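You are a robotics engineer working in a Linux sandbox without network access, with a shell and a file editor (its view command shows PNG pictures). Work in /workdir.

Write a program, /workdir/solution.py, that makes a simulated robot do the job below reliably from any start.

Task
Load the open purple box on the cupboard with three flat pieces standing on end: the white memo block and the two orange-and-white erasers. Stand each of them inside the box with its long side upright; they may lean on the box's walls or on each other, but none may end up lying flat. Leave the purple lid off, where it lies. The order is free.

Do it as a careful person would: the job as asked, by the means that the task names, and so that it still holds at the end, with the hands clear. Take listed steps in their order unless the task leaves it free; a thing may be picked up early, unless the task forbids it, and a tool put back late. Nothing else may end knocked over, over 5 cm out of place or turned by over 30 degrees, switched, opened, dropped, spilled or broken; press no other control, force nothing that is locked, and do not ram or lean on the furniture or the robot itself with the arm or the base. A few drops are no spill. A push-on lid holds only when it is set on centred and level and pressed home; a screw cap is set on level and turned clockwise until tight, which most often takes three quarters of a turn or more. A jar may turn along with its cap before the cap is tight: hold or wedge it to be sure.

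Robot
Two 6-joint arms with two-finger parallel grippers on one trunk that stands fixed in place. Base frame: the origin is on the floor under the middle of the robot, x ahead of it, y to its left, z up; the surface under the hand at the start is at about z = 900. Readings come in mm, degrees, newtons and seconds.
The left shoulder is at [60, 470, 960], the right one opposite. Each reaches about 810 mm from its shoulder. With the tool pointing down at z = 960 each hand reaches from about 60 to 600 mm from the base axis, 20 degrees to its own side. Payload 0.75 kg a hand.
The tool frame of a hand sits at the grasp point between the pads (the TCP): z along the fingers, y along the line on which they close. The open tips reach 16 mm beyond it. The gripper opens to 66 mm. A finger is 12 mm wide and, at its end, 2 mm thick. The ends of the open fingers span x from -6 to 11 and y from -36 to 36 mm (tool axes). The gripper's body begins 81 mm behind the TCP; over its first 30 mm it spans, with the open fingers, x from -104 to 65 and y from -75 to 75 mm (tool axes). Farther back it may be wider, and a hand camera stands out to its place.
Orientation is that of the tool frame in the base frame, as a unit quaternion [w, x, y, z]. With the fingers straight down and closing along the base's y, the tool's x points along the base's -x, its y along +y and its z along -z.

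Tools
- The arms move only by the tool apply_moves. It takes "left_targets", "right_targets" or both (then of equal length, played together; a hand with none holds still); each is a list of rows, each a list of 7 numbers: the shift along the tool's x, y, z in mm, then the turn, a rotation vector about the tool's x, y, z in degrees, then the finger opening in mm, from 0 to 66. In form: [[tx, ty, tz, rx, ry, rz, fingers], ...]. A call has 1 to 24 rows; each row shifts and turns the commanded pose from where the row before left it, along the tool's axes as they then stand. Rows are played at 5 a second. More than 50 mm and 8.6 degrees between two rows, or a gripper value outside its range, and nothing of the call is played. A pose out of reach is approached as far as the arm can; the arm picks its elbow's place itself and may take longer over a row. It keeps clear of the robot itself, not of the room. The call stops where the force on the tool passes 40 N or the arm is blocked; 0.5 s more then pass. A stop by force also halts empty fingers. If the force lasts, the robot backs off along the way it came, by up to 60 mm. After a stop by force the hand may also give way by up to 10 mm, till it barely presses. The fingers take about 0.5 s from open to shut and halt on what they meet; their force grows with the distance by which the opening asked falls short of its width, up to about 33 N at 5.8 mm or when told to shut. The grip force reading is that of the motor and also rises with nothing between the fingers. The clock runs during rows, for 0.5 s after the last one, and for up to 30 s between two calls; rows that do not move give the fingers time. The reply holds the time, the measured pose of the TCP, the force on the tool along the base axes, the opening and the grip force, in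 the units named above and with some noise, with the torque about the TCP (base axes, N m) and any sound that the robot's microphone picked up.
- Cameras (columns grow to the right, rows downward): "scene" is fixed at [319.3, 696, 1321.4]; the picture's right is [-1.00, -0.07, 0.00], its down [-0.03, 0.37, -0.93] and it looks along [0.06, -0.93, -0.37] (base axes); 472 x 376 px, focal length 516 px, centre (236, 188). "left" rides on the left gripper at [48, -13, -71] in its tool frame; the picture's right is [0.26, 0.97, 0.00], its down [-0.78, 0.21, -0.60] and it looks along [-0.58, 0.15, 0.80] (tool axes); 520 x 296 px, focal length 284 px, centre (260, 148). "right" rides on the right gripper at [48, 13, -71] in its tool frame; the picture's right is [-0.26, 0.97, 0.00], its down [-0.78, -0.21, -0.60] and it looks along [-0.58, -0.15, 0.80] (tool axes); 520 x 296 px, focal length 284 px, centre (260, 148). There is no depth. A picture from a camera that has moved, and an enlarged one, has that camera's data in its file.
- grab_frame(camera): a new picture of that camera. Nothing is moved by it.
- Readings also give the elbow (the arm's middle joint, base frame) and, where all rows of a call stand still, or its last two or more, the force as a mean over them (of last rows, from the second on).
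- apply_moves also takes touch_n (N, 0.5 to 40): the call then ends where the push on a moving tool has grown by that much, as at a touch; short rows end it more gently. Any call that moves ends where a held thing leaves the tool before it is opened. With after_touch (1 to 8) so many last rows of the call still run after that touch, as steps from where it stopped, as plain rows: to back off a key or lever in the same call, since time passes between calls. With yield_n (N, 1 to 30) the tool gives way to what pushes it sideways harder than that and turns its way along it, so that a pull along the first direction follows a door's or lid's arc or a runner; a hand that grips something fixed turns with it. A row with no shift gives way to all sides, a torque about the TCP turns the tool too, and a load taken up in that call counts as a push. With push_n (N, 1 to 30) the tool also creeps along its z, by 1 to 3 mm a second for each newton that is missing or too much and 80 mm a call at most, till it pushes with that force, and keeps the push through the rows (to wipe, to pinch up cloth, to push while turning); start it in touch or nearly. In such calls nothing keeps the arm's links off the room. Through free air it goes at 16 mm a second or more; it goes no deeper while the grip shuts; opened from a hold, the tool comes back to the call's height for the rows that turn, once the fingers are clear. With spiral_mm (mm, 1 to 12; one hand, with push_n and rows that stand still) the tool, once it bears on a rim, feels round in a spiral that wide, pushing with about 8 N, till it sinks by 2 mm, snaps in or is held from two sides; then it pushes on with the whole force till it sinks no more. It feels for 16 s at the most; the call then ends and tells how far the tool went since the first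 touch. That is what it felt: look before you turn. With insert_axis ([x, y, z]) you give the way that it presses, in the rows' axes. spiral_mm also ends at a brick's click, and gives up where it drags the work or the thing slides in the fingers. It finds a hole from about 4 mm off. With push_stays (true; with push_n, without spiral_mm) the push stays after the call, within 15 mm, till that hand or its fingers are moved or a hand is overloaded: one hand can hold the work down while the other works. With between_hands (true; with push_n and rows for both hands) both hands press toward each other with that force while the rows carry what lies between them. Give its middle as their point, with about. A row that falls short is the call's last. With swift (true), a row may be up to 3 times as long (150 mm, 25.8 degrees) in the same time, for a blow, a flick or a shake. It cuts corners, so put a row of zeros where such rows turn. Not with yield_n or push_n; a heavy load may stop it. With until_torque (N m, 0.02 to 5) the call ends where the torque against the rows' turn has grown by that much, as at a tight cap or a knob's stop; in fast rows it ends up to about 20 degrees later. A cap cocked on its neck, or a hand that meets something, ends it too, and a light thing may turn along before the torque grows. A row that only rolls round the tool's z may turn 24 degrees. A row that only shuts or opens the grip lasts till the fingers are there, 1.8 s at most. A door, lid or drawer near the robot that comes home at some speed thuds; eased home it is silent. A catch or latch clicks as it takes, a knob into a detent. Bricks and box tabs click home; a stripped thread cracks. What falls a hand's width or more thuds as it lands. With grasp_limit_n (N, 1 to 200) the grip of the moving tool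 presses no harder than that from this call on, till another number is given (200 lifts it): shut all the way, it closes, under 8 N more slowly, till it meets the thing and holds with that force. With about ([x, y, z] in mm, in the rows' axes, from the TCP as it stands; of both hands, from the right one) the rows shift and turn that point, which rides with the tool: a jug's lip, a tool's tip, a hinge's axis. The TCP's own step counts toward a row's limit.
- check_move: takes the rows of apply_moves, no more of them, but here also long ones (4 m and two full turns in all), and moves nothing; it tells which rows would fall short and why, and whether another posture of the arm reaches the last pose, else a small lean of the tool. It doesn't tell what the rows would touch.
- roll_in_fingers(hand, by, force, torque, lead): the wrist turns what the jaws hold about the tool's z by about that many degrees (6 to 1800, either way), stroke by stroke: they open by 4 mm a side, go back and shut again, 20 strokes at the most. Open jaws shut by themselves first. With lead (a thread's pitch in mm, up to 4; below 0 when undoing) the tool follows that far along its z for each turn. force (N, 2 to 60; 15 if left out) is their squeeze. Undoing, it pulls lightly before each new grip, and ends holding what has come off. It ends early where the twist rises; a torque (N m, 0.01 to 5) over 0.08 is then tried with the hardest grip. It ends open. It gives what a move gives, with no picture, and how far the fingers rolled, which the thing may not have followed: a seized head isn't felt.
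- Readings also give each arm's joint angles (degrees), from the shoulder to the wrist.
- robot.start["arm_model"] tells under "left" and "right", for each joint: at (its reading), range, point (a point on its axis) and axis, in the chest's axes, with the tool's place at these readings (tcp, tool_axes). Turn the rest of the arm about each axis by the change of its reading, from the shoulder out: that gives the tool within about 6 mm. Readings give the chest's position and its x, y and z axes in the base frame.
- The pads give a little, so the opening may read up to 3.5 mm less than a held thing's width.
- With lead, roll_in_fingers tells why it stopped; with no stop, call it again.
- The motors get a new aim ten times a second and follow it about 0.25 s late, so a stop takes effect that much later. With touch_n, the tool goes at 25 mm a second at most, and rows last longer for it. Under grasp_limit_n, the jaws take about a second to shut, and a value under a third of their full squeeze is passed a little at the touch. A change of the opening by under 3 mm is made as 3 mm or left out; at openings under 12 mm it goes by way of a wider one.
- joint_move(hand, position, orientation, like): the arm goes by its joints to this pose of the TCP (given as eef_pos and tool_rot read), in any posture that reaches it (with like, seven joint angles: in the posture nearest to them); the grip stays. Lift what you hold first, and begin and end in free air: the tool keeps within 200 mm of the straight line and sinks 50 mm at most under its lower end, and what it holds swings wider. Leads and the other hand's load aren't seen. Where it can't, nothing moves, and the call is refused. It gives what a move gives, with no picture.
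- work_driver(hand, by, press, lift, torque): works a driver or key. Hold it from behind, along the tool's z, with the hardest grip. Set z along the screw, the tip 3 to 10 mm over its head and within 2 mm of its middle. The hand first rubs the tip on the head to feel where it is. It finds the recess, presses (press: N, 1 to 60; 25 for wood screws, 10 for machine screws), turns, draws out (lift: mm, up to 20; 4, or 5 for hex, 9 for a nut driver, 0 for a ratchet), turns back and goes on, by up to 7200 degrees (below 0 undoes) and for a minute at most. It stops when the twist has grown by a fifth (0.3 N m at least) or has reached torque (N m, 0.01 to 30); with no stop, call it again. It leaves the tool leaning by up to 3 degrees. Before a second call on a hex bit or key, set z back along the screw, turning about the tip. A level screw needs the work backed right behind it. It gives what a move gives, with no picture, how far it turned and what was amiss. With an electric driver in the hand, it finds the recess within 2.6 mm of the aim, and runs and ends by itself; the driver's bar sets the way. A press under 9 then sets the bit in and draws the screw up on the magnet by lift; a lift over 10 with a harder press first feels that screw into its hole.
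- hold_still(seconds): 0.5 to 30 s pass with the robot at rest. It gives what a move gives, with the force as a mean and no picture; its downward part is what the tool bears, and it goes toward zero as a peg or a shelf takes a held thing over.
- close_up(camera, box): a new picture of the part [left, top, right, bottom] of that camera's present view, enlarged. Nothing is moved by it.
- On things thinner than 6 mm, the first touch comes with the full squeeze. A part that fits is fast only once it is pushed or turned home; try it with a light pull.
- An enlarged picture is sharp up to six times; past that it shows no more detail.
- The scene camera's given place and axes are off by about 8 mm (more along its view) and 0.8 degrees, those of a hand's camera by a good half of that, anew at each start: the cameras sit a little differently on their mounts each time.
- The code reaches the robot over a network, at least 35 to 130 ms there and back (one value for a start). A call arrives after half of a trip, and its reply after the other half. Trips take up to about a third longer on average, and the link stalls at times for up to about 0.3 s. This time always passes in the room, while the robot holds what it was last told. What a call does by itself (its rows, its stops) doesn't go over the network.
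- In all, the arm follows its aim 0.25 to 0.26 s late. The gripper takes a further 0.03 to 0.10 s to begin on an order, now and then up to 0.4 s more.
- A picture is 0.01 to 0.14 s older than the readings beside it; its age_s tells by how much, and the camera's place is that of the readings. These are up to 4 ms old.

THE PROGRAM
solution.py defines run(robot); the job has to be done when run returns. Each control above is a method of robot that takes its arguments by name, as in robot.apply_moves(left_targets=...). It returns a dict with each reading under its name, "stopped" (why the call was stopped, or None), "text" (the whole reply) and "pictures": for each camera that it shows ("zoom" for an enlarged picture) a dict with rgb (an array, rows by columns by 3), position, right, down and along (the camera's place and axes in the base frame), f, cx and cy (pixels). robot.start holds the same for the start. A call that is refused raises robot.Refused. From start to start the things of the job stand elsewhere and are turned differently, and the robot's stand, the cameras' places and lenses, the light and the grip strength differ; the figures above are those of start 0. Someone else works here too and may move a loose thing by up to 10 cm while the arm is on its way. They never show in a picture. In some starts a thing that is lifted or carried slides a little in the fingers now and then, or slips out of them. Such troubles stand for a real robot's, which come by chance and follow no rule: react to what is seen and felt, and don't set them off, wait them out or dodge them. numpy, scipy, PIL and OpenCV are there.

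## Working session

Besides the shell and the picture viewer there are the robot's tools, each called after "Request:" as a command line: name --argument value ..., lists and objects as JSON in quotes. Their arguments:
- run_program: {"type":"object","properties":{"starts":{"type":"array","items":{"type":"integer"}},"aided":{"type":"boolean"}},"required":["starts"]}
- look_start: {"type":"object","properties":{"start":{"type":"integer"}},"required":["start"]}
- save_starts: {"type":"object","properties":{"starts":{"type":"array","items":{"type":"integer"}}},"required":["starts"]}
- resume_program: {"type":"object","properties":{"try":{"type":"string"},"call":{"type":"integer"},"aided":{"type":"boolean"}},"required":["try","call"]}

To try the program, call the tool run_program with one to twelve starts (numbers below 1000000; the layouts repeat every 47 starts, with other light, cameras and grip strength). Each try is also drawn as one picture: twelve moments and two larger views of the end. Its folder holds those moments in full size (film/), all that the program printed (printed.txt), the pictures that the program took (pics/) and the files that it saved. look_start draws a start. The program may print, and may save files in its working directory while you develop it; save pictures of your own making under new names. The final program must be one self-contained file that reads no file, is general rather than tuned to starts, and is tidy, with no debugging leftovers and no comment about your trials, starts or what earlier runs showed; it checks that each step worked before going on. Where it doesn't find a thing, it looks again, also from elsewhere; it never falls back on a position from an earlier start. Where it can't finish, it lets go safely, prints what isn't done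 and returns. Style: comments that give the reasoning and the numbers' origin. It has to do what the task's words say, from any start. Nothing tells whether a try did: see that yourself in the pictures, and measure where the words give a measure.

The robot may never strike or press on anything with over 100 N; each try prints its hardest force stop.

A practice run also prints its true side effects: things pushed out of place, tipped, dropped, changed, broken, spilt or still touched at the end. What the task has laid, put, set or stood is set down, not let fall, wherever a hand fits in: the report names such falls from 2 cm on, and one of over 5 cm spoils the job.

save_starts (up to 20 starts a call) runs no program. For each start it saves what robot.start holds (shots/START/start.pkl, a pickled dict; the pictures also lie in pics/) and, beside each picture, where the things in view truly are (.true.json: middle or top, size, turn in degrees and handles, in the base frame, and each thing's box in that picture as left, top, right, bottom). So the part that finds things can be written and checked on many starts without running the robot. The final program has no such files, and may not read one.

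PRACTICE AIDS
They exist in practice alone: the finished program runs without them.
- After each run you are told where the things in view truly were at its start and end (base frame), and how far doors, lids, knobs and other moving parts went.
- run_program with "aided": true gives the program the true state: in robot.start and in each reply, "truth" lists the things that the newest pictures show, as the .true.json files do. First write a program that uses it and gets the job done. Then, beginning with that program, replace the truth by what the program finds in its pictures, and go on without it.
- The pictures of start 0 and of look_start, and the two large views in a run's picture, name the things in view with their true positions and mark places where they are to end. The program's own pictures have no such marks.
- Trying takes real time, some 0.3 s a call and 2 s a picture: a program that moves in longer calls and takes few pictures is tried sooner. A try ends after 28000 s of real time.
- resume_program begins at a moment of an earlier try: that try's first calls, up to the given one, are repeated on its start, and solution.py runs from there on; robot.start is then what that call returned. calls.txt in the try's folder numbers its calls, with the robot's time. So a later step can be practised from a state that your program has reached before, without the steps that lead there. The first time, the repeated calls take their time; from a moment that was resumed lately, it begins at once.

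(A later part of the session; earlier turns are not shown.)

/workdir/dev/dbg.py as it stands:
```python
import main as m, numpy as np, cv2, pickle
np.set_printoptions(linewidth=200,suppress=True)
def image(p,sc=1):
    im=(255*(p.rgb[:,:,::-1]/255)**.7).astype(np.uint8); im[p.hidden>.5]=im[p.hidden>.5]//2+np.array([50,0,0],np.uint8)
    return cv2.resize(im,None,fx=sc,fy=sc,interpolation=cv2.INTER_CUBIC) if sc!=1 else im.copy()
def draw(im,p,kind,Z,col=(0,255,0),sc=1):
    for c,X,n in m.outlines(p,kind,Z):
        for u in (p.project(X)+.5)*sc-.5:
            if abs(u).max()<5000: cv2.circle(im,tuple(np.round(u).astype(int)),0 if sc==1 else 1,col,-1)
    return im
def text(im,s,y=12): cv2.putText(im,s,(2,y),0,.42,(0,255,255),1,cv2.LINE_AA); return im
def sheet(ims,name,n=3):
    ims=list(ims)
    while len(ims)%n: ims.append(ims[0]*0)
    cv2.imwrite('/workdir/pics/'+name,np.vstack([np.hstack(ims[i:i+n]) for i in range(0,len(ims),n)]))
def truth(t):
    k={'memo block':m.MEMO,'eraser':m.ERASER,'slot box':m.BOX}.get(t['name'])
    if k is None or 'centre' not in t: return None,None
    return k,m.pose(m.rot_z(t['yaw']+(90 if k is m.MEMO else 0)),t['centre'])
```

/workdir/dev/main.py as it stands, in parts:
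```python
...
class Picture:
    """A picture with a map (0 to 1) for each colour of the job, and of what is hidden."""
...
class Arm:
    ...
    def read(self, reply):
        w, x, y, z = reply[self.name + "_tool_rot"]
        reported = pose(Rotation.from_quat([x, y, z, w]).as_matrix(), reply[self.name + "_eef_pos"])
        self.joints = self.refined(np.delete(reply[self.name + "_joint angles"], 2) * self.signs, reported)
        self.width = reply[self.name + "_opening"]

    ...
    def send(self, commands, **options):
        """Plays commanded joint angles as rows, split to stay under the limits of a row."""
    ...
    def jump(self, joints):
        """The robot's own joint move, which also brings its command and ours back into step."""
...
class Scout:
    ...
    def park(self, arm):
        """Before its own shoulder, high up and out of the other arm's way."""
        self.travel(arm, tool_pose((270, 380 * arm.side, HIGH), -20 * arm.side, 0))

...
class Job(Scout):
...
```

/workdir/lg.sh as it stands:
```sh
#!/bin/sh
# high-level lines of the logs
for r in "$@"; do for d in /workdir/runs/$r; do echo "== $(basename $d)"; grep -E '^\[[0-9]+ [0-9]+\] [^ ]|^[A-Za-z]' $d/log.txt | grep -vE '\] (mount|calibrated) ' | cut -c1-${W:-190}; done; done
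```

```bash
cd /workdir; ./lg.sh '011_*'
```

```text
== 011_start0
[77 76] PICK eraser right 1 40 cost 0.7
[90 98] TROUBLE in pick the fingers do not get round the eraser
[90 98] RECOVER m[479,24,907] t0; e[353,60,906] t0; e[429,-72,906] t0;
[92 102] PICK eraser right 1 40 cost 3.7
[97 112] TROUBLE in pick the eraser has been moved
[97 112] RECOVER m[479,24,907] t0; e[353,60,906] t0; e[429,-72,906] t0;
[99 116] PICK eraser right 1 35 cost 3.3
[146 170] let go [532.7 -74.4 937.4] yaw -98.7 tilt 86.8 q [72. 54.]
[154 177] PUT done m[479,24,907] t0; e[519,-80,935] t90; e[429,-72,906] t0;
[180 205] PICK eraser left -1 25 cost 0.0
[203 235] LAY [430.  -40.  905.8] yaw 160.0 tilt 0.0
[209 243] let go [429.5 -40.4 904.9] yaw 160.3 tilt 0.2 q [54. 65.]
[212 248] PICK eraser right -1 35 cost 0.8
[231 272] hold#78 True 0.91/0.59 [-2.3  1.1  2.1 -0.2 -0.5  0.2] at [434.6 -40.5 905.7] yaw 160.1 tilt 0.7 w 21.0 m[479,24,907] t0; e[519,-80,935] t90; e[427,-42,906] t0;
[235 275] hold#80 True 0.95/0.59 [ 2.4  0.9 -0.7 -0.3  3.4 -0.8] at [ 425.   -38.5 1023.6] yaw 160.7 tilt 3.2 w 21.0 m[479,24,907] t0; e[519,-80,935] t90; e[419,-41,1023] t4;
[246 286] LOOK FAILED #87 box
[257 294] LOOK FAILED #94 box
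[279 323] let go [ 575.8 -104.8  936.5] yaw -7.5 tilt 86.1 q [58. 61.]
[287 330] PUT done m[479,24,907] t0; e[519,-80,935] t90; e[569,-105,935] t90;
[287 330] PICK memo block left -1 25 cost 3.3
[308 354] STOP time_s: 354.1
left_eef_pos: [455.6, 46.6, 1036.3]
left_tool_rot: [0.217, 0.421, 0.879, -0.056]
left_ft_force: [7.9, -10.0, 6.0]
left_moment: [0.3, 0.25, 0.01]
left_opening: 25.2
left_finger_force: 0.1
left_joint angles: [48.2, 28.0, 0.0, 58.3, -3.8, 68.1, -2.5]
left_elbow: [189.0, 325.9, 1197.0]
right_eef_pos: [267.9, -392.1, 1165.1]
right_tool_rot: [-0.003, -0.17, 0.984, -0.048]
right_ft_force: [-0.5, -1.5, -3.3]
right_moment: [0.23, -0.3, 0.07]
right_opening: 65.8
right_finger_force: 0.0
right_joint angles: [25.2, -21.5, 0.0, 91.4, -5.5, 111.8, 3.6]
right_elbow: [11.1, -492.9, 1260.9]
left j
[308 354] TROUBLE in send the left arm stopped: stopped in row 7 (left hand): the held thing left the tool; the commanded pose is now the measured one
[308 354] RECOVER m[439,73,907] t0; e[519,-80,935] t90; e[569,-105,935] t90;
[315 362] PICK memo block left -1 25 cost 3.3
[345 395] hold#124 True 0.97/0.81 [-1.6  0.1  2.7  0.1  2.2  0.1] at [ 483.2  -72.8 1031.2] yaw 115.3 tilt 90.6 w 57.0 m[480,-76,1032] t90; e[519,-80,935] t90; e[569,-105,935] t90;
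[347 395] LOOK FAILED #126 box
[367 417] let go [ 538.3 -118.4  955.3] yaw -25.9 tilt 88.9 q [36. 32.]
[375 424] PUT done m[530,-116,945] t90; e[510,-74,935] t90; e[561,-96,935] t90;
[385 431] standing#140 False eras 0.24/1.00 [514.6 -70.4 938.4] lean 5
[392 437] standing#145 False eras None [514.3 -70.2 937.9] lean 5
[392 437] RECOVER m[530,-116,945] t90; e[510,-74,935] t90; e[561,-96,935] t90;
[456 509] RECOVER m[530,-116,945] t90; e[510,-74,935] t90; e[561,-96,935] t90;
[520 583] RECOVER m[530,-116,945] t90; e[510,-74,935] t90; e[561,-96,935] t90;
== 011_start13
[62 62] LOOK FAILED #23 box
[86 84] PICK eraser right -1 35 cost 0.5
[106 112] hold#41 True 0.94/0.58 [-1.3  0.2  2.  -0.5 -0.3 -0.4] at [338.8 -70.1 904.7] yaw -126.8 tilt 0.2 w 20.8 m[619,121,907] t0; e[526,188,906] t0; e[341,-66,906] t0;
[127 134] let go [563.6   8.9 936.2] yaw 43.8 tilt 86.0 q [63. 23.]
[135 141] PUT done m[619,121,907] t0; e[526,188,906] t0; e[563,15,935] t90;
[135 141] PICK eraser left 1 35 cost 1.2
[167 181] hold#65 True 0.98/0.63 [ 1.8 -0.3  0.1 -0.6  3.5  0.2] at [ 510.4  -20.4 1021.9] yaw -178.3 tilt 89.6 w 20.8 m[619,121,907] t0; e[514,-16,1022] t90; e[563,15,935] t90;
[182 193] let go [571.1 -61.9 936.1] yaw 150.1 tilt 86.0 q [26. 51.]
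[190 199] PUT done m[619,121,907] t0; e[573,-55,935] t90; e[563,15,935] t90;
[190 199] PICK memo block left -1 40 cost 1.6
[241 253] let go [564.2 -42.6 945.2] yaw -43.8 tilt 88.2 q [44. 41.]
[249 259] PUT done m[568,-36,945] t90; e[573,-55,935] t90; e[563,15,935] t90;
[256 261] standing#100 False eras None [569.1 -62.  934.3] lean 1
[258 261] RECOVER m[568,-36,945] t90; e[573,-55,935] t90; e[563,15,935] t90;
[322 333] RECOVER m[568,-36,945] t90; e[573,-55,935] t90; e[563,15,935] t90;
[386 402] RECOVER m[568,-36,945] t90; e[573,-55,935] t90; e[563,15,935] t90;
[450 471] RECOVER m[568,-36,945] t90; e[573,-55,935] t90; e[563,15,935] t90;
[514 540] RECOVER m[568,-36,945] t90; e[573,-55,935] t90; e[563,15,935] t90;
[578 610] RECOVER m[568,-36,945] t90; e[573,-55,935] t90; e[563,15,935] t90;
== 011_start19
[94 100] PICK eraser left -1 35 cost 0.5
[125 139] LOOK FAILED #52 box
[148 171] let go [475.7  43.2 936.2] yaw -94.0 tilt 86.4 q [78. 53.]
[156 180] PUT done m[646,206,907] t0; e[339,197,906] t0; e[473,41,935] t90;
[156 180] PICK eraser left 1 35 cost 1.3
[192 223] LOOK FAILED #79 box
[201 229] LOOK FAILED #86 box
[210 235] LOOK FAILED #93 box
[219 240] LOOK FAILED #100 box
[219 240] TROUBLE in put the box is not where it was
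[219 240] RECOVER m[646,206,907] t0; e[515,95,997] t87; e[473,41,935] t90;
[221 244] LAY [339.4 199.6 906.1] yaw -62.7 tilt 0.5
[233 262] let go [340.6 200.8 905.5] yaw -62.6 tilt 0.7 q [135.  25.]
[241 274] PICK eraser left 1 35 cost 0.5
[263 302] hold#110 True 0.83/0.62 [-0.2  1.5  0.7  1.4 -0.2  1.2] at [341.9 200.  905.6] yaw -64.3 tilt 0.8 w 21.3 m[646,206,907] t0; e[342,197,906] t0; e[473,41,935] t90;
[277 317] LOOK FAILED #119 box
[298 346] let go [473.3  62.4 935.6] yaw 85.9 tilt 86.2 q [80. 55.]
[306 354] PUT done m[646,206,907] t0; e[472,61,935] t90; e[473,41,935] t90;
[332 382] DRAW [646.8 208.7 906.6] yaw 45.1 tilt 0.1 -> [618.5 236.9] open 57
[353 412] TROUBLE in draw the memo block has been moved
[353 412] RECOVER m[627,226,907] t0; e[472,61,935] t90; e[473,41,935] t90;
[354 414] PICK memo block left 1 30 cost -0.2
[373 435] TROUBLE in pick the fingers do not get round the memo block
[373 435] RECOVER m[627,226,907] t0; e[472,61,935] t90; e[473,41,935] t90;
[374 438] PICK memo block left 1 30 cost 2.8
[396 459] hold#153 True 1.00/0.81 [-0.2  1.9  0.2  0.6  0.1  1. ] at [623.7 232.9 906.9] yaw 42.3 tilt 0.2 w 57.4 m[625,229,907] t0; e[472,60,935] t90; e[473,41,935] t90;
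[410 475] LOOK FAILED #162 box
[420 481] LOOK FAILED #169 box
[430 488] LOOK FAILED #176 box
[440 494] LOOK FAILED #183 box
[440 494] TROUBLE in put the box is not where it was
[440 494] RECOVER m[513,80,1010] t88; e[472,60,935] t90; e[473,41,935] t90;
[441 496] LAY [624.9 231.3 907. ] yaw 43.5 tilt 0.2
[450 512] let go [624.8 231.3 907.4] yaw 43.9 tilt 0.6 q [37. 84.]
[457 522] PICK memo block left 1 30 cost 2.4
[490 560] LOOK FAILED #202 box
[508 576] let go [527.1  78.9 945.2] yaw -178.0 tilt 88.0 q [80. 49.]
[516 583] PUT done m[525,76,945] t90; e[471,60,935] t90; e[473,41,935] t90;
== 011_start4
[67 71] PICK eraser left -1 35 cost 2.9
[76 90] LOOK FAILED #29 eraser
[76 90] TROUBLE in pick the eraser is no longer where it was
[76 90] RECOVER m[701,161,907] t0; e[481,131,906] t0; e[445,-32,906] t0;
[82 98] PICK eraser left -1 35 cost 3.0
[126 149] let go [649.4  24.7 936.2] yaw -47.2 tilt 86.3 q [40. 38.]
[134 157] PUT done m[701,161,907] t0; e[481,131,906] t0; e[648,26,935] t90;
[134 157] PICK eraser left -1 35 cost 4.2
[181 211] let go [623.6  -1.6 935.9] yaw -41.2 tilt 86.1 q [42. 37.]
[189 219] PUT done m[701,161,907] t0; e[621,-1,935] t90; e[648,26,935] t90;
[189 219] PICK memo block left -1 35 cost 1.9
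[210 241] hold#79 True 0.77/0.30 [ -2.4  -0.6 -29.8  -0.2 -64.2   0.1] at [ 666.9  179.2 1050.7] yaw 146.7 tilt 64.3 w 56.9 m[679,172,1025] t0; e[621,-1,935] t90; e[648,26,935] t90;
[210 241] TROUBLE in put there is no way into the box with the memo block as it is held
[210 241] RECOVER m[679,172,1025] t0; e[621,-1,935] t90; e[648,26,935] t90;
[211 244] LAY [701.9 161.  907.8] yaw 147.6 tilt 0.1
[211 244] TROUBLE in lay a pose is out of the left arm's reach
[211 244] Traceback (most recent call last):
main.Trouble: there is no way into the box with the memo block as it is held
During handling of the above exception, another exception occurred:
Traceback (most recent call last):
main.Trouble: a pose is out of the left arm's reach
```

```bash
cd /workdir/dev; cat > show.py <<'E'
"show.py run ids... [run ids...]: pictures with their fits"
from dbg import *
import sys
KINDS={k.name:k for k in(m.BOX,m.MEMO,m.ERASER)}
def load(run): return pickle.load(open(f'/workdir/runs/{run}/log.pkl','rb'))
def pic(d):
    p=m.Picture(d['shot'],d['cast']); p.hidden=d['hidden'].astype(np.float32); p.camera=d['camera']; p.joints=d['joints']; return p
if __name__=='__main__':
    ims=[]
    for a in sys.argv[1:]:
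        if 'start' in a: L=load(a); continue
        x=a.split('-')
        for i in range(int(x[0]),int(x[-1])+1):
            if i>=len(L['pics']): continue
            p=pic(L['pics'][i]); im=image(p); s='#%d c%d'%(i,L['pics'][i]['call'])
            for f in [f for f in L['fits'] if f['id']==i][:3]:
                k=KINDS[f['kind']]; draw(im,p,k,f['guess'],(0,0,255))
                if f['fit']: draw(im,p,k,f['fit'][0]); s+=' %.2f/%.2f'%f['fit'][2:4]
                else: s+=' None'
            ims.append(text(im,s))
    sheet(ims,'m1.png')
E
python3 show.py 011_start19 52 79 162 202 011_start0 87 126 140 011_start13 100 011_start4 79
```

```text
(no output)
```

View /workdir/pics/m1.png

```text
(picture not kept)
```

```bash
cd /workdir; grep -E 'mount|calibrated|seen#' runs/011_start0/log.txt | head -24 | cut -c1-170; sed -n '/PICK/,$p' runs/011_start0/log.txt | head -22 | cut -c1-170
```

```text
[12 14] mount left [-3.  -1.8  4.9  0.3  0.   0.1]
[20 22] mount right [ 3.5  0.9 -0.8  0.2 -0.1 -0.1]
[24 25]  seen#5 right box 0.99/0.89 spot 0 dc 3.5 [ 536.2 -104.5  929.2] yaw 81.0 tilt 0.1 d [-25.8  19.5  -0. ]
[28 30]  seen#7 right box 0.95/0.91 spot 0 dc 3.7 [535.7 -94.7 929.7] yaw 83.5 tilt 0.3 d [-0.5  9.8  0.5]
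[34 38]  seen#9 right box 0.98/0.91 spot 0 dc 3.8 [535.3 -95.8 928.9] yaw 82.9 tilt 0.6 d [-0.5 -1.1 -0.8]
[38 40]  seen#11 right box 1.00/1.00 spot 0 dc 5.4 [535.4 -96.1 929.3] yaw 83.3 tilt 0.8 d [ 0.1 -0.3  0.3]
[42 46]  seen#13 right box 0.96/1.00 spot 0 dc 0.8 [534.5 -96.2 928.9] yaw 83.1 tilt 0.2 d [-0.9 -0.  -0.3]
[46 50]  seen#15 right box 1.00/0.88 spot 0 dc 0.6 [534.4 -96.3 928.9] yaw 83.1 tilt 0.1 d [-0.1 -0.1 -0. ]
[50 52]  seen#17 right box 0.84/1.00 spot 0 dc 4.0 [534.  -97.  929.6] yaw 83.3 tilt 0.7 d [-0.5 -0.7  0.7]
[50 52] calibrated right [ 0.  -0.4 -0.1  5.4 -1.2  0.5 -0.   0.  -1.2 -0.9  0.7 -0.  -0.  -0.2  0. ]
[56 59]  seen#19 left box 0.88/0.90 spot 0 dc 7.3 [ 548.  -117.   929.3] yaw 81.3 tilt 0.3 d [ 14.1 -20.   -0.3]
[60 62]  seen#21 left box 0.89/0.93 spot 0 dc 4.0 [ 546.1 -114.9  929.5] yaw 81.7 tilt 0.2 d [-1.9  2.1  0.2]
[64 65]  seen#23 left box 0.83/1.00 spot 0 dc 6.1 [ 544.  -113.4  929.2] yaw 82.2 tilt 0.6 d [-2.1  1.5 -0.2]
[64 65] calibrated left [ 1.8 -0.2 -0.1 -4.2  0.3 -0.1  0.1  3.7 -1.2 -0.5  0.5 -0.2 -0.   0.3 -0. ]
[72 72]  seen#27 left memo block 0.99/1.00 spot 1 dc 3.1 [482.7  27.2 907.2] yaw 131.6 tilt 0.6 d [-0.2  0.8  0.1]
[73 72]  seen#28 left eraser 0.84/1.00 spot 2 dc 2.2 [432.9 -68.  906.4] yaw 106.2 tilt 0.4 d [ 0.6 -0.6  0.6]
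[77 76]  seen#30 left eraser 0.90/1.00 spot 3 dc 23.5 [358.6 145.5 905.4] yaw 23.4 tilt 2.2 d [ 0.1 -1.5 -0.4]
[84 90]  seen#32 right eraser 0.96/1.00 spot 3 dc 9.1 [357.  146.8 904.9] yaw 23.6 tilt 0.2 d [-1.5  1.3 -0.6]
[97 112]  seen#34 right eraser 0.97/0.94 spot 4 dc 8.6 [358.1  62.5 904.6] yaw 17.4 tilt 0.4 d [  1.1 -84.3  -0.2]
[104 127]  seen#36 right eraser 0.96/1.00 spot 4 dc 2.1 [357.7  62.1 905.3] yaw 16.9 tilt 0.1 d [-0.4 -0.4  0.7]
[111 134]  seen#38 right eraser 0.97/1.00 spot 4 dc 2.4 [357.4  61.6 905.6] yaw 16.7 tilt 0.3 d [-0.2 -0.5  0.3]
[132 156]  seen#46 right box 0.99/0.65 spot 0 dc 5.0 [ 544.3 -113.9  929.3] yaw 82.2 tilt 0.7 d [ 0.3 -0.5  0. ]
[137 158]  seen#50 right box 1.00/0.20 spot 0 dc 2.6 [ 544.6 -114.1  929. ] yaw 82.4 tilt 0.2 d [ 0.3 -0.2 -0.3]
[152 177]  seen#52 right box 0.92/0.77 spot 5 dc 1.8 [ 536.4 -115.6  929.1] yaw 81.3 tilt 0.5 d [-8.3 -1.5  0. ]
[77 76] PICK eraser right 1 40 cost 0.7
[79 86]   jump left [ 266.9  380.9 1165.7] q [-26. -21.  91.   4. 111.  -4.] dq [ 0.1 -0.3  0.1 -0.2  0.5  0.1]
[81 89]   jump right [291.3 115.7 982.5] q [ 79.  42.  50. -38.  66.  62.] dq [-0.   0.1 -0.2  0.8 -0.1 -0.3]
[82 90]   grip right 38.0 38.1 0.1
[84 90]  seen#32 right eraser 0.96/1.00 spot 3 dc 9.1 [357.  146.8 904.9] yaw 23.6 tilt 0.2 d [-1.5  1.3 -0.6]
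[85 93]   move right [326.7 133.5 936.1] err [-1.9 -2.3 -1.3 -0.2  0.8 -0.5] q [ 77.  52.  40. -38.  66.  60.] F [-8.3, -28.9, -2.4]
[90 98]   settle right 5.5 [ 0.2 -0.4 -5.4 -0.6  0.3 -0.1]
[90 98] TROUBLE in pick the fingers do not get round the eraser
[90 98] RECOVER m[479,24,907] t0; e[353,60,906] t0; e[429,-72,906] t0;
[91 101]   move right [ 317.8   99.3 1050. ] err [ 0.1  0.3  5.1  0.4 -0.   0.5] q [ 77.  43.  35. -36.  78.  51.] F [-0.2, -2.1, -8.5]
[92 102]   grip right 66.0 66.1 0.1
[92 102] PICK eraser right 1 40 cost 3.7
[94 110]   jump right [291.3 118.3 987.4] q [ 80.  43.  48. -40.  68.  61.] dq [-0.  -0.5  0.2 -0.5 -0.6 -0.1]
[95 112]   grip right 38.0 38.1 0.1
[97 112]  seen#34 right eraser 0.97/0.94 spot 4 dc 8.6 [358.1  62.5 904.6] yaw 17.4 tilt 0.4 d [  1.1 -84.3  -0.2]
[97 112] TROUBLE in pick the eraser has been moved
[97 112] RECOVER m[479,24,907] t0; e[353,60,906] t0; e[429,-72,906] t0;
[98 114]   move right [ 289.4  113.7 1050. ] err [-0.7 -1.4  0.7 -0.2  0.  -0.2] q [ 80.  44.  34. -38.  79.  54.] F [-3.5, -17.7, -6.0]
[99 116]   grip right 66.0 66.1 0.1
[99 116] PICK eraser right 1 35 cost 3.3
[101 125]   jump right [294.6  43.3 987.8] q [ 77.  29.  70. -38.  65.  68.] dq [-0.1 -0.3  0.2 -0.2 -0.6 -0.4]
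[102 127]   grip right 38.0 38.1 0.1
```

```bash
cd /workdir; awk -F'[][ ]' '$2>=126 && $2<=154 || $2>=340 && $2<=375' runs/011_start0/log.txt | cut -c1-190; cd dev; python3 - <<'E'
from show import *
L=load('011_start0')
last=None
for d in L['pics']:
    T=d['truth']; T=T.get('things',T) if isinstance(T,dict) else T
    b=[(t.get('centre') or t.get('top'),t['yaw']) for t in T if t['name']=='slot box']
    if b and (b[0][0][:2],b[0][1])!=last: print(d['call'],b); last=(b[0][0][:2],b[0][1])
for s in L['sends']:
    if 85<=s[0]<=90: print(s[0],'j0',s[2].round(2),'lag0',(s[2]-s[3]).round(2),'dcmd',(s[4][-1]-s[3]).round(2),'dj',(s[5]-s[2]).round(2))
E
python3 show.py 011_start0 45 49 51 53 125 130
```

```text
[127 155]   swing right [ 518.4 -161.6 1059.9] q [ 22.  22.  73.  42.  67. 105.] dq [ 0.2 -0.3  0.1 -0.8 -0.2  0.1]
[128 156]   move right [ 519.2 -161.3 1046.5] err [ 0.3 -1.2 -0.9 -0.1  0.2 -0.1] q [ 22.  23.  75.  43.  65. 103.] F [2.8, 1.1, 6.1]
[130 156]  hold#44 True 0.80/0.64 [-0.1 -0.4  0.3  0.5 -0.7  0.3] at [ 520.8 -151.5 1018.3] yaw -106.4 tilt 85.2 w 21.0 m[479,24,907] t0; e[517,-153,1016] t85; e[429,-72,906] t0;
[132 156]  seen#46 right box 0.99/0.65 spot 0 dc 5.0 [ 544.3 -113.9  929.3] yaw 82.2 tilt 0.7 d [ 0.3 -0.5  0. ]
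[133 158]   move right [ 528.1  -99.8 1026.7] err [ 1.3 -0.4  1.  -0.1 -0.4  0.3] q [ 28.  30.  67.  42.  60. 107.] F [-18.5, -11.3, -3.2]
[135 158]  hold#48 True 0.99/0.63 [ 0.8  0.2 -1.3 -0.5  0.6  0.1] at [ 531.4  -89.6 1002. ] yaw -85.7 tilt 86.5 w 21.0 m[479,24,907] t0; e[527,-90,1000] t86; e[429,-72,906] t0;
[137 158]  seen#50 right box 1.00/0.20 spot 0 dc 2.6 [ 544.6 -114.1  929. ] yaw 82.4 tilt 0.2 d [ 0.3 -0.2 -0.3]
[138 160]   move right [ 528.5  -99.2 1025.1] err [-2.4  0.5  0.8 -0.1  0.2  0.3] q [ 28.  30.  67.  42.  61. 108.] F [-19.1, -11.4, -5.0]
[141 163]   settle right 1.4 [-0.7  1.  -0.5 -0.2  0.2 -0.2]
[142 165]   move right [530.  -88.5 966.6] err [ 0.5 -1.7  0.9  0.  -0.1  0. ] q [ 29.  34.  72.  46.  55. 100.] F [2.4, -0.4, 4.8]
[143 166]   settle right 0.7 [-0.2  0.6 -0.2  0.2 -0.2  0.3]
[144 168]   move right [530.2 -87.3 960.6] err [ 0.3  1.1  3.   0.5 -0.1  0.2] q [ 29.  35.  71.  47.  54. 100.] F [0.3, -1.6, 5.8]
[145 169]   move right [530.2 -87.3 959.6] err [ 1.1  1.9  3.5  0.9  0.1 -0.5] q [ 29.  35.  72.  47.  54. 100.] F [13.0, 4.9, 10.9]
[146 170]   move right [530.2 -87.3 959.6] err [ 0.8  2.1  3.5  0.8 -0.1 -0.3] q [ 29.  35.  72.  47.  54. 100.] F [3.7, 2.4, 8.6]
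[146 170] let go [532.7 -74.4 937.4] yaw -98.7 tilt 86.8 q [72. 54.]
[147 172]   grip right 29.0 28.7 0.1
[148 174]   move right [ 524.7 -129.1 1003.9] err [-2.7 -4.1 -3.5 -1.2 -0.1  0.4] q [ 25.  27.  76.  44.  60. 100.] F [17.9, 8.8, -1.1]
[149 175]   move right [ 520.  -161.7 1045.1] err [-0.2 -1.7 -1.9  0.   0.4  0.2] q [ 21.  23.  75.  44.  66. 102.] F [-1.1, 0.9, -8.7]
[150 177]   grip right 66.0 65.8 0.0
[152 177]  seen#52 right box 0.92/0.77 spot 5 dc 1.8 [ 536.4 -115.6  929.1] yaw 81.3 tilt 0.5 d [-8.3 -1.5  0. ]
[154 177]  standing#54 True eras 0.64/1.00 [524.8 -77.3 937.3] lean 5
[154 177] PUT done m[479,24,907] t0; e[519,-80,935] t90; e[429,-72,906] t0;
[341 387]  hold#122 True 0.86/0.81 [ 0.   0.   0.  -0.1 -0.1 -0.1] at [ 439.3   82.  1029.6] yaw 127.7 tilt 0.5 w 57.0 m[437,79,1030] t0; e[519,-80,935] t90; e[569,-105,935] t90;
[343 395]   swing left [ 472.9  -64.2 1064.4] q [-59.  32.  64.  41.  28. 138.] dq [ 0.  -0.3 -0.1 -0.2 -0.1 -0.1]
[345 395] hold#124 True 0.97/0.81 [-1.6  0.1  2.7  0.1  2.2  0.1] at [ 483.2  -72.8 1031.2] yaw 115.3 tilt 90.6 w 57.0 m[480,-76,1032] t90; e[519,-80,935] t90; e[569,-105,935] t90;
[347 395] LOOK FAILED #126 box
[348 398]   move left [ 521.9 -103.5 1043.1] err [-0.4  1.5 -2.6  0.3 -0.1  0.2] q [-57.  52.  30.  26.  41. 155.] F [-15.7, 25.5, -5.6]
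[350 398]  hold#128 True 0.98/0.81 [-0.1  0.   0.1 -0.  -0.1 -0. ] at [ 530.8 -109.4 1006.6] yaw -45.0 tilt 87.8 w 57.0 m[528,-113,1007] t87; e[519,-80,935] t90; e[569,-105,935] t90;
[352 398]  seen#130 left box 1.00/0.48 spot 5 dc 3.1 [ 535.7 -115.   929.5] yaw 81.6 tilt 0.4 d [-1.4  0.9  0.7]
[353 400]   move left [ 520.4 -102.6 1043.8] err [-2.2 -2.6  0.8 -0.1  0.1 -0.6] q [-57.  52.  29.  25.  41. 156.] F [14.7, -24.1, 1.3]
[358 405]   settle left 8.5 [-0.4 -0.4 -8.5  1.5  0.4 -0.2]
[359 407]   move left [ 528.9 -109.4  985.3] err [-0.7  2.5  4.8 -0.3  0.5  0.4] q [-57.  54.  36.  30.  34. 150.] F [-0.6, -2.9, 6.4]
[364 412]   settle left 4.3 [-0.5 -0.6  4.2 -0.1 -0.3 -0.3]
[365 414]   move left [ 529.7 -110.1  979.3] err [ 0.4 -2.1  9.8 -0.8 -1.  -0.2] q [-57.  55.  34.  31.  32. 150.] F [1.2, -2.2, 10.4]
[366 415]   move left [ 529.7 -110.1  978.3] err [ 0.  -1.6 10.6 -0.9 -0.9 -0.1] q [-57.  55.  35.  31.  32. 150.] F [4.7, -10.6, 10.6]
[367 417]   move left [ 529.7 -110.1  978.3] err [-1.  -0.3 10.6 -0.8 -0.5 -0. ] q [-57.  55.  36.  31.  32. 150.] F [6.5, -14.5, 15.5]
[367 417] let go [ 538.3 -118.4  955.3] yaw -25.9 tilt 88.9 q [36. 32.]
[368 418]   grip left 65.0 64.8 0.1
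[369 421]   move left [ 492.3  -80.1 1014.3] err [ -1.   -0.1 -14.2   0.8   1.3   0. ] q [-58.  41.  58.  37.  27. 141.] F [14.1, -23.7, -1.5]
[370 422]   move left [ 471.2  -63.2 1063.8] err [-1.6 -0.1 -1.5  0.1  1.1  0.5] q [-59.  32.  61.  35.  32. 143.] F [12.0, -20.0, 1.3]
[371 424]   grip left 66.0 65.1 0.0
[373 424]  seen#132 left box 0.91/0.66 spot 8 dc 3.5 [ 527.8 -108.1  929.4] yaw 84.5 tilt 0.7 d [-7.8  6.9 -0.1]
[375 424]  standing#134 True memo 0.66/0.99 [ 537.3 -119.3  945.1] lean 10
[375 424] PUT done m[530,-116,945] t90; e[510,-74,935] t90; e[561,-96,935] t90;
9 [([540.0, -116.0, 904.0], 82.0), ([540.0, -116.0, 929.0], 82.0)]
151 [([531.0, -118.0, 904.0], 81.0), ([531.0, -118.0, 929.0], 81.0)]
372 [([524.0, -111.0, 904.0], 84.0), ([524.0, -111.0, 929.0], 84.0)]
85 j0 [ 79.17  42.29  49.25 -38.19  66.37  62.11] lag0 [-0.1   0.53  0.52  0.19  0.18 -0.13] dcmd [ -2.77  10.37 -10.22  -0.22   0.47  -3.09] dj [-2.49  9.83 -9.08 -0.14  0.11 -2.5 ]
86 j0 [ 76.68  52.12  40.17 -38.33  66.48  59.61] lag0 [ 0.19 -0.02  1.65  0.27 -0.17  0.46] dcmd [ 0.    0.31 -0.31 -0.56 -0.84  0.  ] dj [-0.06  0.69 -0.97 -0.55 -0.37 -0.37]
87 j0 [ 76.62  52.81  39.2  -38.88  66.11  59.24] lag0 [0.13 0.36 0.99 0.28 0.31 0.1 ] dcmd [ 0.33 -3.07  1.05  0.    0.    0.  ] dj [-0.01 -0.7   0.49 -0.01 -0.33 -0.1 ]
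88 j0 [ 76.61  52.11  39.69 -38.89  65.79  59.14] lag0 [-0.22  2.73  0.43  0.27 -0.02 -0.  ] dcmd [0.06 2.7  0.   0.   0.41 0.  ] dj [ 0.16  0.25 -0.01 -0.18  0.23 -0.02]
89 j0 [ 76.77  52.35  39.68 -39.08  66.02  59.12] lag0 [-0.11  0.28  0.42  0.09 -0.2  -0.02] dcmd [-0.4   0.08  0.    0.52  0.    0.  ] dj [-0.07  0.72 -0.46  0.47  0.49 -0.03]
90 j0 [ 76.7   53.08  39.22 -38.61  66.51  59.09] lag0 [ 0.22  0.93 -0.04  0.03  0.3  -0.05] dcmd [ 0.   -2.46 -0.03 -0.53 -0.48  0.  ] dj [-0.1  -0.02  0.05 -0.01 -0.14 -0.02]
```

View /workdir/pics/m1.png

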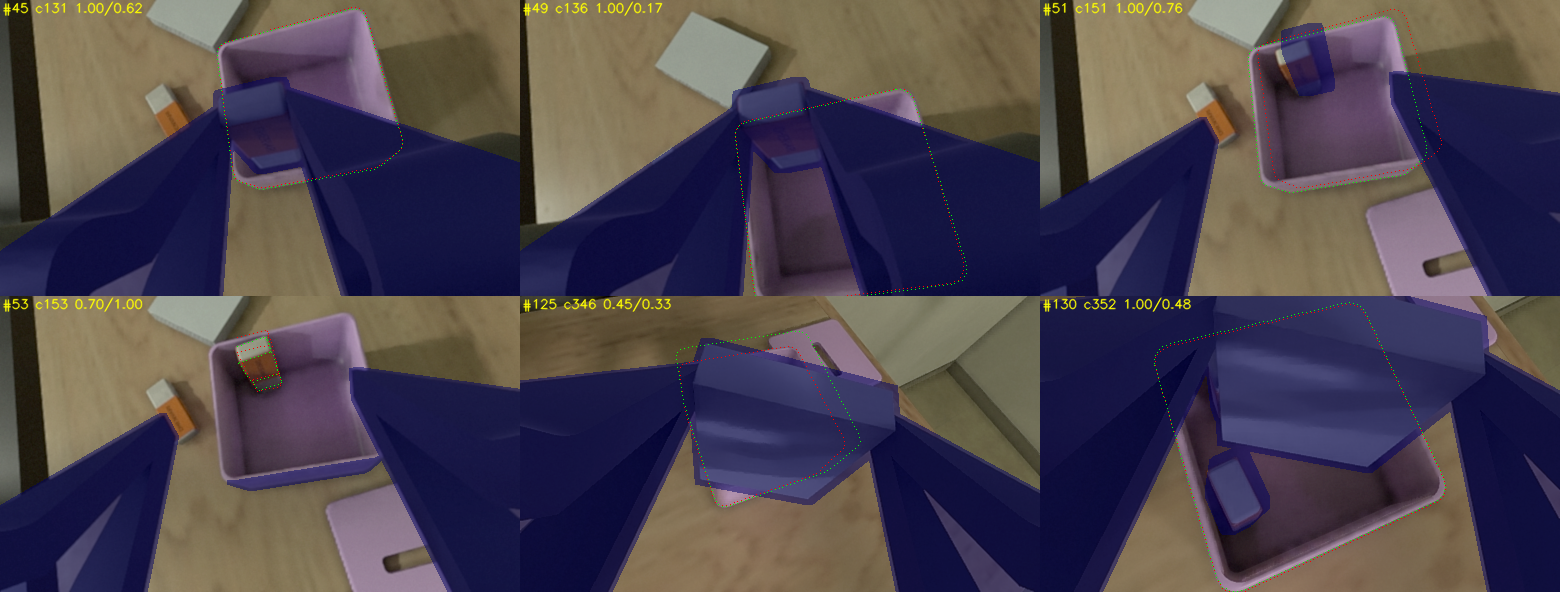

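```bash
cd /workdir; cat > solution.py <<'E'
import sys; sys.path.insert(0,'/workdir/dev')
import main as m, numpy as np, pickle
def run(robot):
    j=m.Job(robot); out=[]
    for a in j.arms: j.park(a)
    a=j.arms[0]
    for q in ([-57,48,32,26,41,155],[-40,20,95,-30,50,-130]):
        q=np.array(q,float); q[1]-=6; a.jump(q)
        def go(k,d,n=2):
            c=a.command.copy(); c[k]+=d; a.send([c]); r=[a.joints.copy()]
            for i in range(n):
                a.read(robot.hold_still(seconds=.5)); r.append(a.joints.copy())
            out.append((k,d,c,np.array(r)))
        for k in (1,2,0,4):
            go(k,3,4)
            for i in range(9 if k==1 else 5): go(k,-.5 if k in(1,2) else -.2)
            for i in range(9 if k==1 else 5): go(k,.5 if k in(1,2) else .2)
            go(k,-3,4)
    pickle.dump(out,open('probe.pkl','wb'))
    j.park(a)
E
```

```text
(no output)
```

Request:
run_program --starts '[0]' --aided true

```text
start 0: the program ran to its end; ended at 391 s after 378 calls; force stops 0; side effects: none; picture: runs/012_start0/film.png
truly, at the start (base frame, mm): memo block middle [479.0, 24.0, 907.0], turned 42.0 degrees; eraser middle [353.0, 144.0, 906.0], turned 24.0 degrees; eraser middle [429.0, -72.0, 906.0], turned 106.0 degrees; slot box middle [540.0, -116.0, 929.0], turned 82.0 degrees; slotted lid middle [580.0, -240.0, 904.0], turned 0.0 degrees; notebook middle [580.0, 330.0, 906.0], turned 90.0 degrees
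truly, at the end (base frame, mm): memo block middle [479.0, 24.0, 907.0], turned 42.0 degrees; eraser middle [353.0, 144.0, 906.0], turned 24.0 degrees; eraser middle [429.0, -72.0, 906.0], turned 106.0 degrees; book middle [543.0, 476.0, 1017.0], turned -90.0 degrees; notebook middle [580.0, 330.0, 906.0], turned 90.0 degrees; slotted lid middle [580.0, -240.0, 904.0], turned 0.0 degrees
```

```bash
cd /workdir; printf "import sys; sys.path.insert(0,'/workdir/dev')\nfrom wrap import run\n" > solution.py; cp solution.py dev/wrapper.py; python3 - <<'E'
import pickle,numpy as np
np.set_printoptions(linewidth=200,suppress=True,precision=2)
o=pickle.load(open('runs/012_start0/probe.pkl','rb')); prev=None
for k,d,c,r in o[:len(o)//2+34]:
    print(k,'%+.1f'%d,'lag',r[:,k]-c[k],'moved %.2f'%(r[-1,k]-prev[k]) if prev is not None else '', 'others',np.delete(r[-1]-prev,k).round(1) if prev is not None and np.abs(np.delete(r[-1]-prev,k)).max()>.08 else ''); prev=r[-1]
E
```

```text
1 +3.0 lag [0.18 0.2  0.24 0.26 0.21]  others 
1 -0.5 lag [0.83 0.76 0.76] moved 0.05 others [-0.   0.2  0.5 -0.2 -0.5]
1 -0.5 lag [1.34 1.32 1.33] moved 0.07 others [-0.  -0.2 -0.3  0.5  0.4]
1 -0.5 lag [1.84 1.78 1.78] moved -0.05 others [-0.1 -0.3  0.3  0.1 -0.3]
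1 -0.5 lag [2.26 2.23 2.18] moved -0.10 others [-0.   0.7 -0.1 -0.5  0. ]
1 -0.5 lag [2.7  2.67 2.62] moved -0.07 others [-0.  -0.3  0.2  0.2  0. ]
1 -0.5 lag [2.74 2.66 2.59] moved -0.53 others [-0.  -0.   0.3  0.  -0.4]
1 -0.5 lag [3.09 3.08 3.03] moved -0.06 others [ 0.  -0.5 -0.4  0.5  0.5]
1 -0.5 lag [2.78 2.76 2.71] moved -0.82 others [-0.   0.4 -0.5 -0.5  0.5]
1 -0.5 lag [2.91 2.85 2.79] moved -0.42 others [ 0.  -0.   0.8  0.1 -0.9]
1 +0.5 lag [2.24 2.21 2.19] moved -0.10 others [ 0.   0.  -0.7 -0.   0.7]
1 +0.5 lag [1.66 1.66 1.66] moved -0.03 others [ 0.   0.3  0.2 -0.5 -0.2]
1 +0.5 lag [1.13 1.11 1.12] moved -0.04 others [-0.   0.4  0.1  0.1  0.1]
1 +0.5 lag [0.62 0.59 0.6 ] moved -0.02 others 
1 +0.5 lag [0.1  0.13 0.12] moved 0.02 others [ 0.   0.3  0.  -0.1 -0.1]
1 +0.5 lag [-0.1   0.09  0.1 ] moved 0.48 others [-0.  -0.   0.1 -0.  -0.3]
1 +0.5 lag [0.1  0.12 0.13] moved 0.53 others [ 0.  -0.1 -0.  -0.   0. ]
1 +0.5 lag [0.13 0.15 0.16] moved 0.53 others 
1 +0.5 lag [0.03 0.07 0.1 ] moved 0.44 others [-0.  -0.   0.1  0.1 -0.1]
1 -3.0 lag [3.08 3.03 3.   2.96 2.93] moved -0.17 others [-0.  -0.8 -0.1  0.4  0.1]
2 +3.0 lag [-2.02 -1.94 -1.86 -1.82 -1.77] moved 0.56 others [-0.  -0.  -0.2  0.7  0.5]
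2 -0.5 lag [-1.9 -2.  -2.1] moved -0.83 others [-0.  -0.  -0.4  1.   0.5]
2 -0.5 lag [-0.41 -0.35 -0.35] moved 1.26 others [-0.  -0.1  0.1 -1.2 -0.3]
2 -0.5 lag [-0.8  -0.9  -1.42] moved -1.58 others [ 0.   0.  -0.3  0.5  0.4]
2 -0.5 lag [-0.02 -0.04 -0.08] moved 0.84 others [ 0.  -0.1  0.4 -0.6 -0.6]
2 -0.5 lag [0.38 0.39 0.36] moved -0.05 others 
2 +0.5 lag [-0.14  0.02  0.09] moved 0.23 others [ 0.  -0.1  0.1 -0.2 -0.2]
2 +0.5 lag [-0.23 -0.28 -0.28] moved 0.12 others [-0.  -0.  -0.1  0.1  0. ]
2 +0.5 lag [-0.05 -0.15 -0.12] moved 0.66 others [ 0.  -0.1 -0.1  0.3  0.2]
2 +0.5 lag [0.31 0.44 0.49] moved 1.11 others [ 0.  -0.1  0.4 -0.7 -0.6]
2 +0.5 lag [-0.88 -1.04 -1.11] moved -1.10 others [-0.   0.  -0.5  1.3  0.8]
2 -3.0 lag [-0.48 -0.39 -0.38 -0.37 -0.31] moved -2.20 others [-0.  -0.   0.2 -0.8 -0.2]
0 +3.0 lag [-0.14 -0.12 -0.12 -0.11 -0.11] moved 2.87 others [-0.1 -0.3 -0.1  0.2  0.3]
0 -0.2 lag [0.11 0.08 0.07] moved -0.02 others [ 0.  -0.   0.3 -0.  -0.3]
0 -0.2 lag [0.25 0.24 0.24] moved -0.04 others [-0.   0.  -0.5 -0.   0.1]
0 -0.2 lag [0.22 0.19 0.17] moved -0.27 others [-0.   0.7  0.3 -0.2 -0.4]
0 -0.2 lag [0.24 0.2  0.19] moved -0.17 others [ 0.   0.   0.  -0.1  0. ]
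0 -0.2 lag [0.09 0.08 0.07] moved -0.33 others [-0.  -0.1  0.1  0.1  0. ]
0 +0.2 lag [-0.15 -0.14 -0.12] moved 0.01 others [-0.1  0.5  0.1 -0.2 -0.1]
0 +0.2 lag [-0.08 -0.07 -0.07] moved 0.26 others [-0.   0.1 -0.2 -0.2  0.1]
0 +0.2 lag [-0.19 -0.2  -0.1 ] moved 0.16 others [ 0.  -0.5 -0.2  0.3  0.2]
0 +0.2 lag [-0.08 -0.03 -0.02] moved 0.29 others [-0.1  0.  -0.3 -0.   0.2]
0 +0.2 lag [-0.22 -0.21 -0.19] moved 0.03 others [-0.1  0.3  0.7 -0.1 -0.6]
0 -3.0 lag [0.15 0.11 0.11 0.1  0.1 ] moved -2.71 others [ 0.1  0.2 -0.2 -0.2  0.1]
4 +3.0 lag [-0.78 -0.59 -0.54 -0.52 -0.54] moved 2.51 others [-0.1 -0.1  0.8  0.4 -0.5]
4 -0.2 lag [-0.34 -0.32 -0.27] moved 0.07 others 
4 -0.2 lag [-0.27 -0.35 -0.33] moved -0.26 others [-0.  -0.  -0.1  0.1  0. ]
4 -0.2 lag [0.14 0.14 0.1 ] moved 0.24 others [-0.   0.  -0.8 -0.1  0.1]
4 -0.2 lag [0.95 0.96 0.21] moved -0.10 others [-0.  -0.  -0.4 -0.5  0.7]
4 -0.2 lag [0.34 0.34 0.33] moved -0.07 others [-0.  -0.   0.   0.  -0.2]
4 +0.2 lag [-0.12 -0.13 -0.17] moved -0.30 others [ 0.  -0.   0.3  0.  -0.2]
4 +0.2 lag [-0.17 -0.15 -0.16] moved 0.21 others 
4 +0.2 lag [-0.48 -0.5  -0.48] moved -0.13 others [ 0.  -0.   0.3  0.  -0. ]
4 +0.2 lag [0.22 0.23 0.23] moved 0.91 others [ 0.   0.  -0.8  0.1  0. ]
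4 +0.2 lag [0.03 0.01 0.01] moved -0.02 others 
4 -3.0 lag [0.69 0.66 0.67 0.64 0.61] moved -2.40 others [-0.   0.  -0.3 -0.2  0.2]
1 +3.0 lag [0.22 0.3  0.32 0.33 0.36] moved -28.00 others [  17.4   64.4  -56.3    9.2 -285.5]
1 -0.5 lag [0.88 0.87 0.88] moved 0.02 others [-0.   0.1  0.4 -0.1 -0.2]
1 -0.5 lag [1.35 1.35 1.33] moved -0.05 others [ 0.   0.1 -0.3  0.   0.3]
1 -0.5 lag [1.83 1.79 1.78] moved -0.05 others [ 0.   0.   0.2 -0.  -0.4]
1 -0.5 lag [2.27 2.22 2.19] moved -0.08 others [ 0.1 -0.  -0.2  0.2  0.2]
1 -0.5 lag [2.34 2.29 2.25] moved -0.44 others [-0.  -0.  -0.2  0.1  0. ]
1 -0.5 lag [2.24 2.19 2.14] moved -0.61 others [-0.1 -0.1  0.5 -0.  -0.2]
1 -0.5 lag [2.14 2.11 2.09] moved -0.56 others [-0.   0.  -0.1 -0.2 -0. ]
1 -0.5 lag [2.13 2.1  2.08] moved -0.51 others [-0.  -0.   0.1 -0.  -0.1]
1 -0.5 lag [2.1  2.04 2.  ] moved -0.58 others [-0.   0.1 -0.4 -0.1  0.5]
1 +0.5 lag [1.51 1.48 1.47] moved -0.03 others [ 0.1  0.1 -0.2 -0.2 -0. ]
1 +0.5 lag [0.97 0.97 0.97] moved 0.00 others [ 0.  -0.   0.1  0.1  0. ]
1 +0.5 lag [0.47 0.47 0.47] moved 0.01 others [-0.   0.   0.1 -0.   0. ]
1 +0.5 lag [0.37 0.41 0.43] moved 0.46 others [ 0.  -0.1  0.2  0.3 -0.1]
1 +0.5 lag [0.23 0.27 0.24] moved 0.31 others [-0.   0.1  0.  -0.2 -0.2]
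1 +0.5 lag [0.08 0.11 0.17] moved 0.42 others [-0.   0.  -0.3 -0.1  0.2]
1 +0.5 lag [0.21 0.27 0.27] moved 0.60 others [-0.1  0.   0.2 -0.1 -0.1]
1 +0.5 lag [0.34 0.36 0.38] moved 0.61 others [ 0.  -0.1  0.2  0.1 -0.1]
1 +0.5 lag [0.28 0.29 0.32] moved 0.44 others [ 0.  -0.  -0.2  0.   0.2]
1 -3.0 lag [2.37 2.29 2.25 2.25 2.21] moved -1.11 others [-0.  -0.1  0.1  0.1  0.1]
2 +3.0 lag [0.05 0.3  0.31 0.35 0.38] moved 3.06 others [ 0.  -0.3 -0.1 -0.1 -0.1]
2 -0.5 lag [0.67 0.65 0.68] moved -0.20 others [ 0.1 -0.1  0.   0.1 -0.2]
2 -0.5 lag [1.13 1.03 0.96] moved -0.23 others 
2 -0.5 lag [0.75 0.65 0.61] moved -0.84 others [ 0.  -0.1  0.2  0.2 -0.1]
2 -0.5 lag [0.77 0.69 0.63] moved -0.49 others [-0.  -0.1  0.1  0.  -0. ]
2 -0.5 lag [0.72 0.66 0.65] moved -0.48 others [-0.1 -0.1 -0.1 -0.   0.1]
2 +0.5 lag [0.14 0.16 0.19] moved 0.04 others [ 0.  -0.  -0.2  0.   0.2]
2 +0.5 lag [0.2  0.31 0.33] moved 0.65 others [ 0.  -0.1  0.1 -0.2 -0.3]
2 +0.5 lag [-0.01  0.12  0.15] moved 0.32 others 
2 +0.5 lag [0.1  0.14 0.18] moved 0.53 others 
2 +0.5 lag [-0.09 -0.06 -0.02] moved 0.30 others [ 0.  -0.  -0.1  0.1  0.1]
2 -3.0 lag [0.77 0.52 0.45 0.47 0.41] moved -2.56 others [-0.  -0.  -0.   0.1  0.1]
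0 +3.0 lag [-0.01  0.04  0.05  0.06  0.07] moved 3.09 others [-0.1  0.  -0.3 -0.   0.2]
0 -0.2 lag [0.12 0.11 0.1 ] moved -0.17 others [-0.   0.   0.3 -0.1 -0.1]
```

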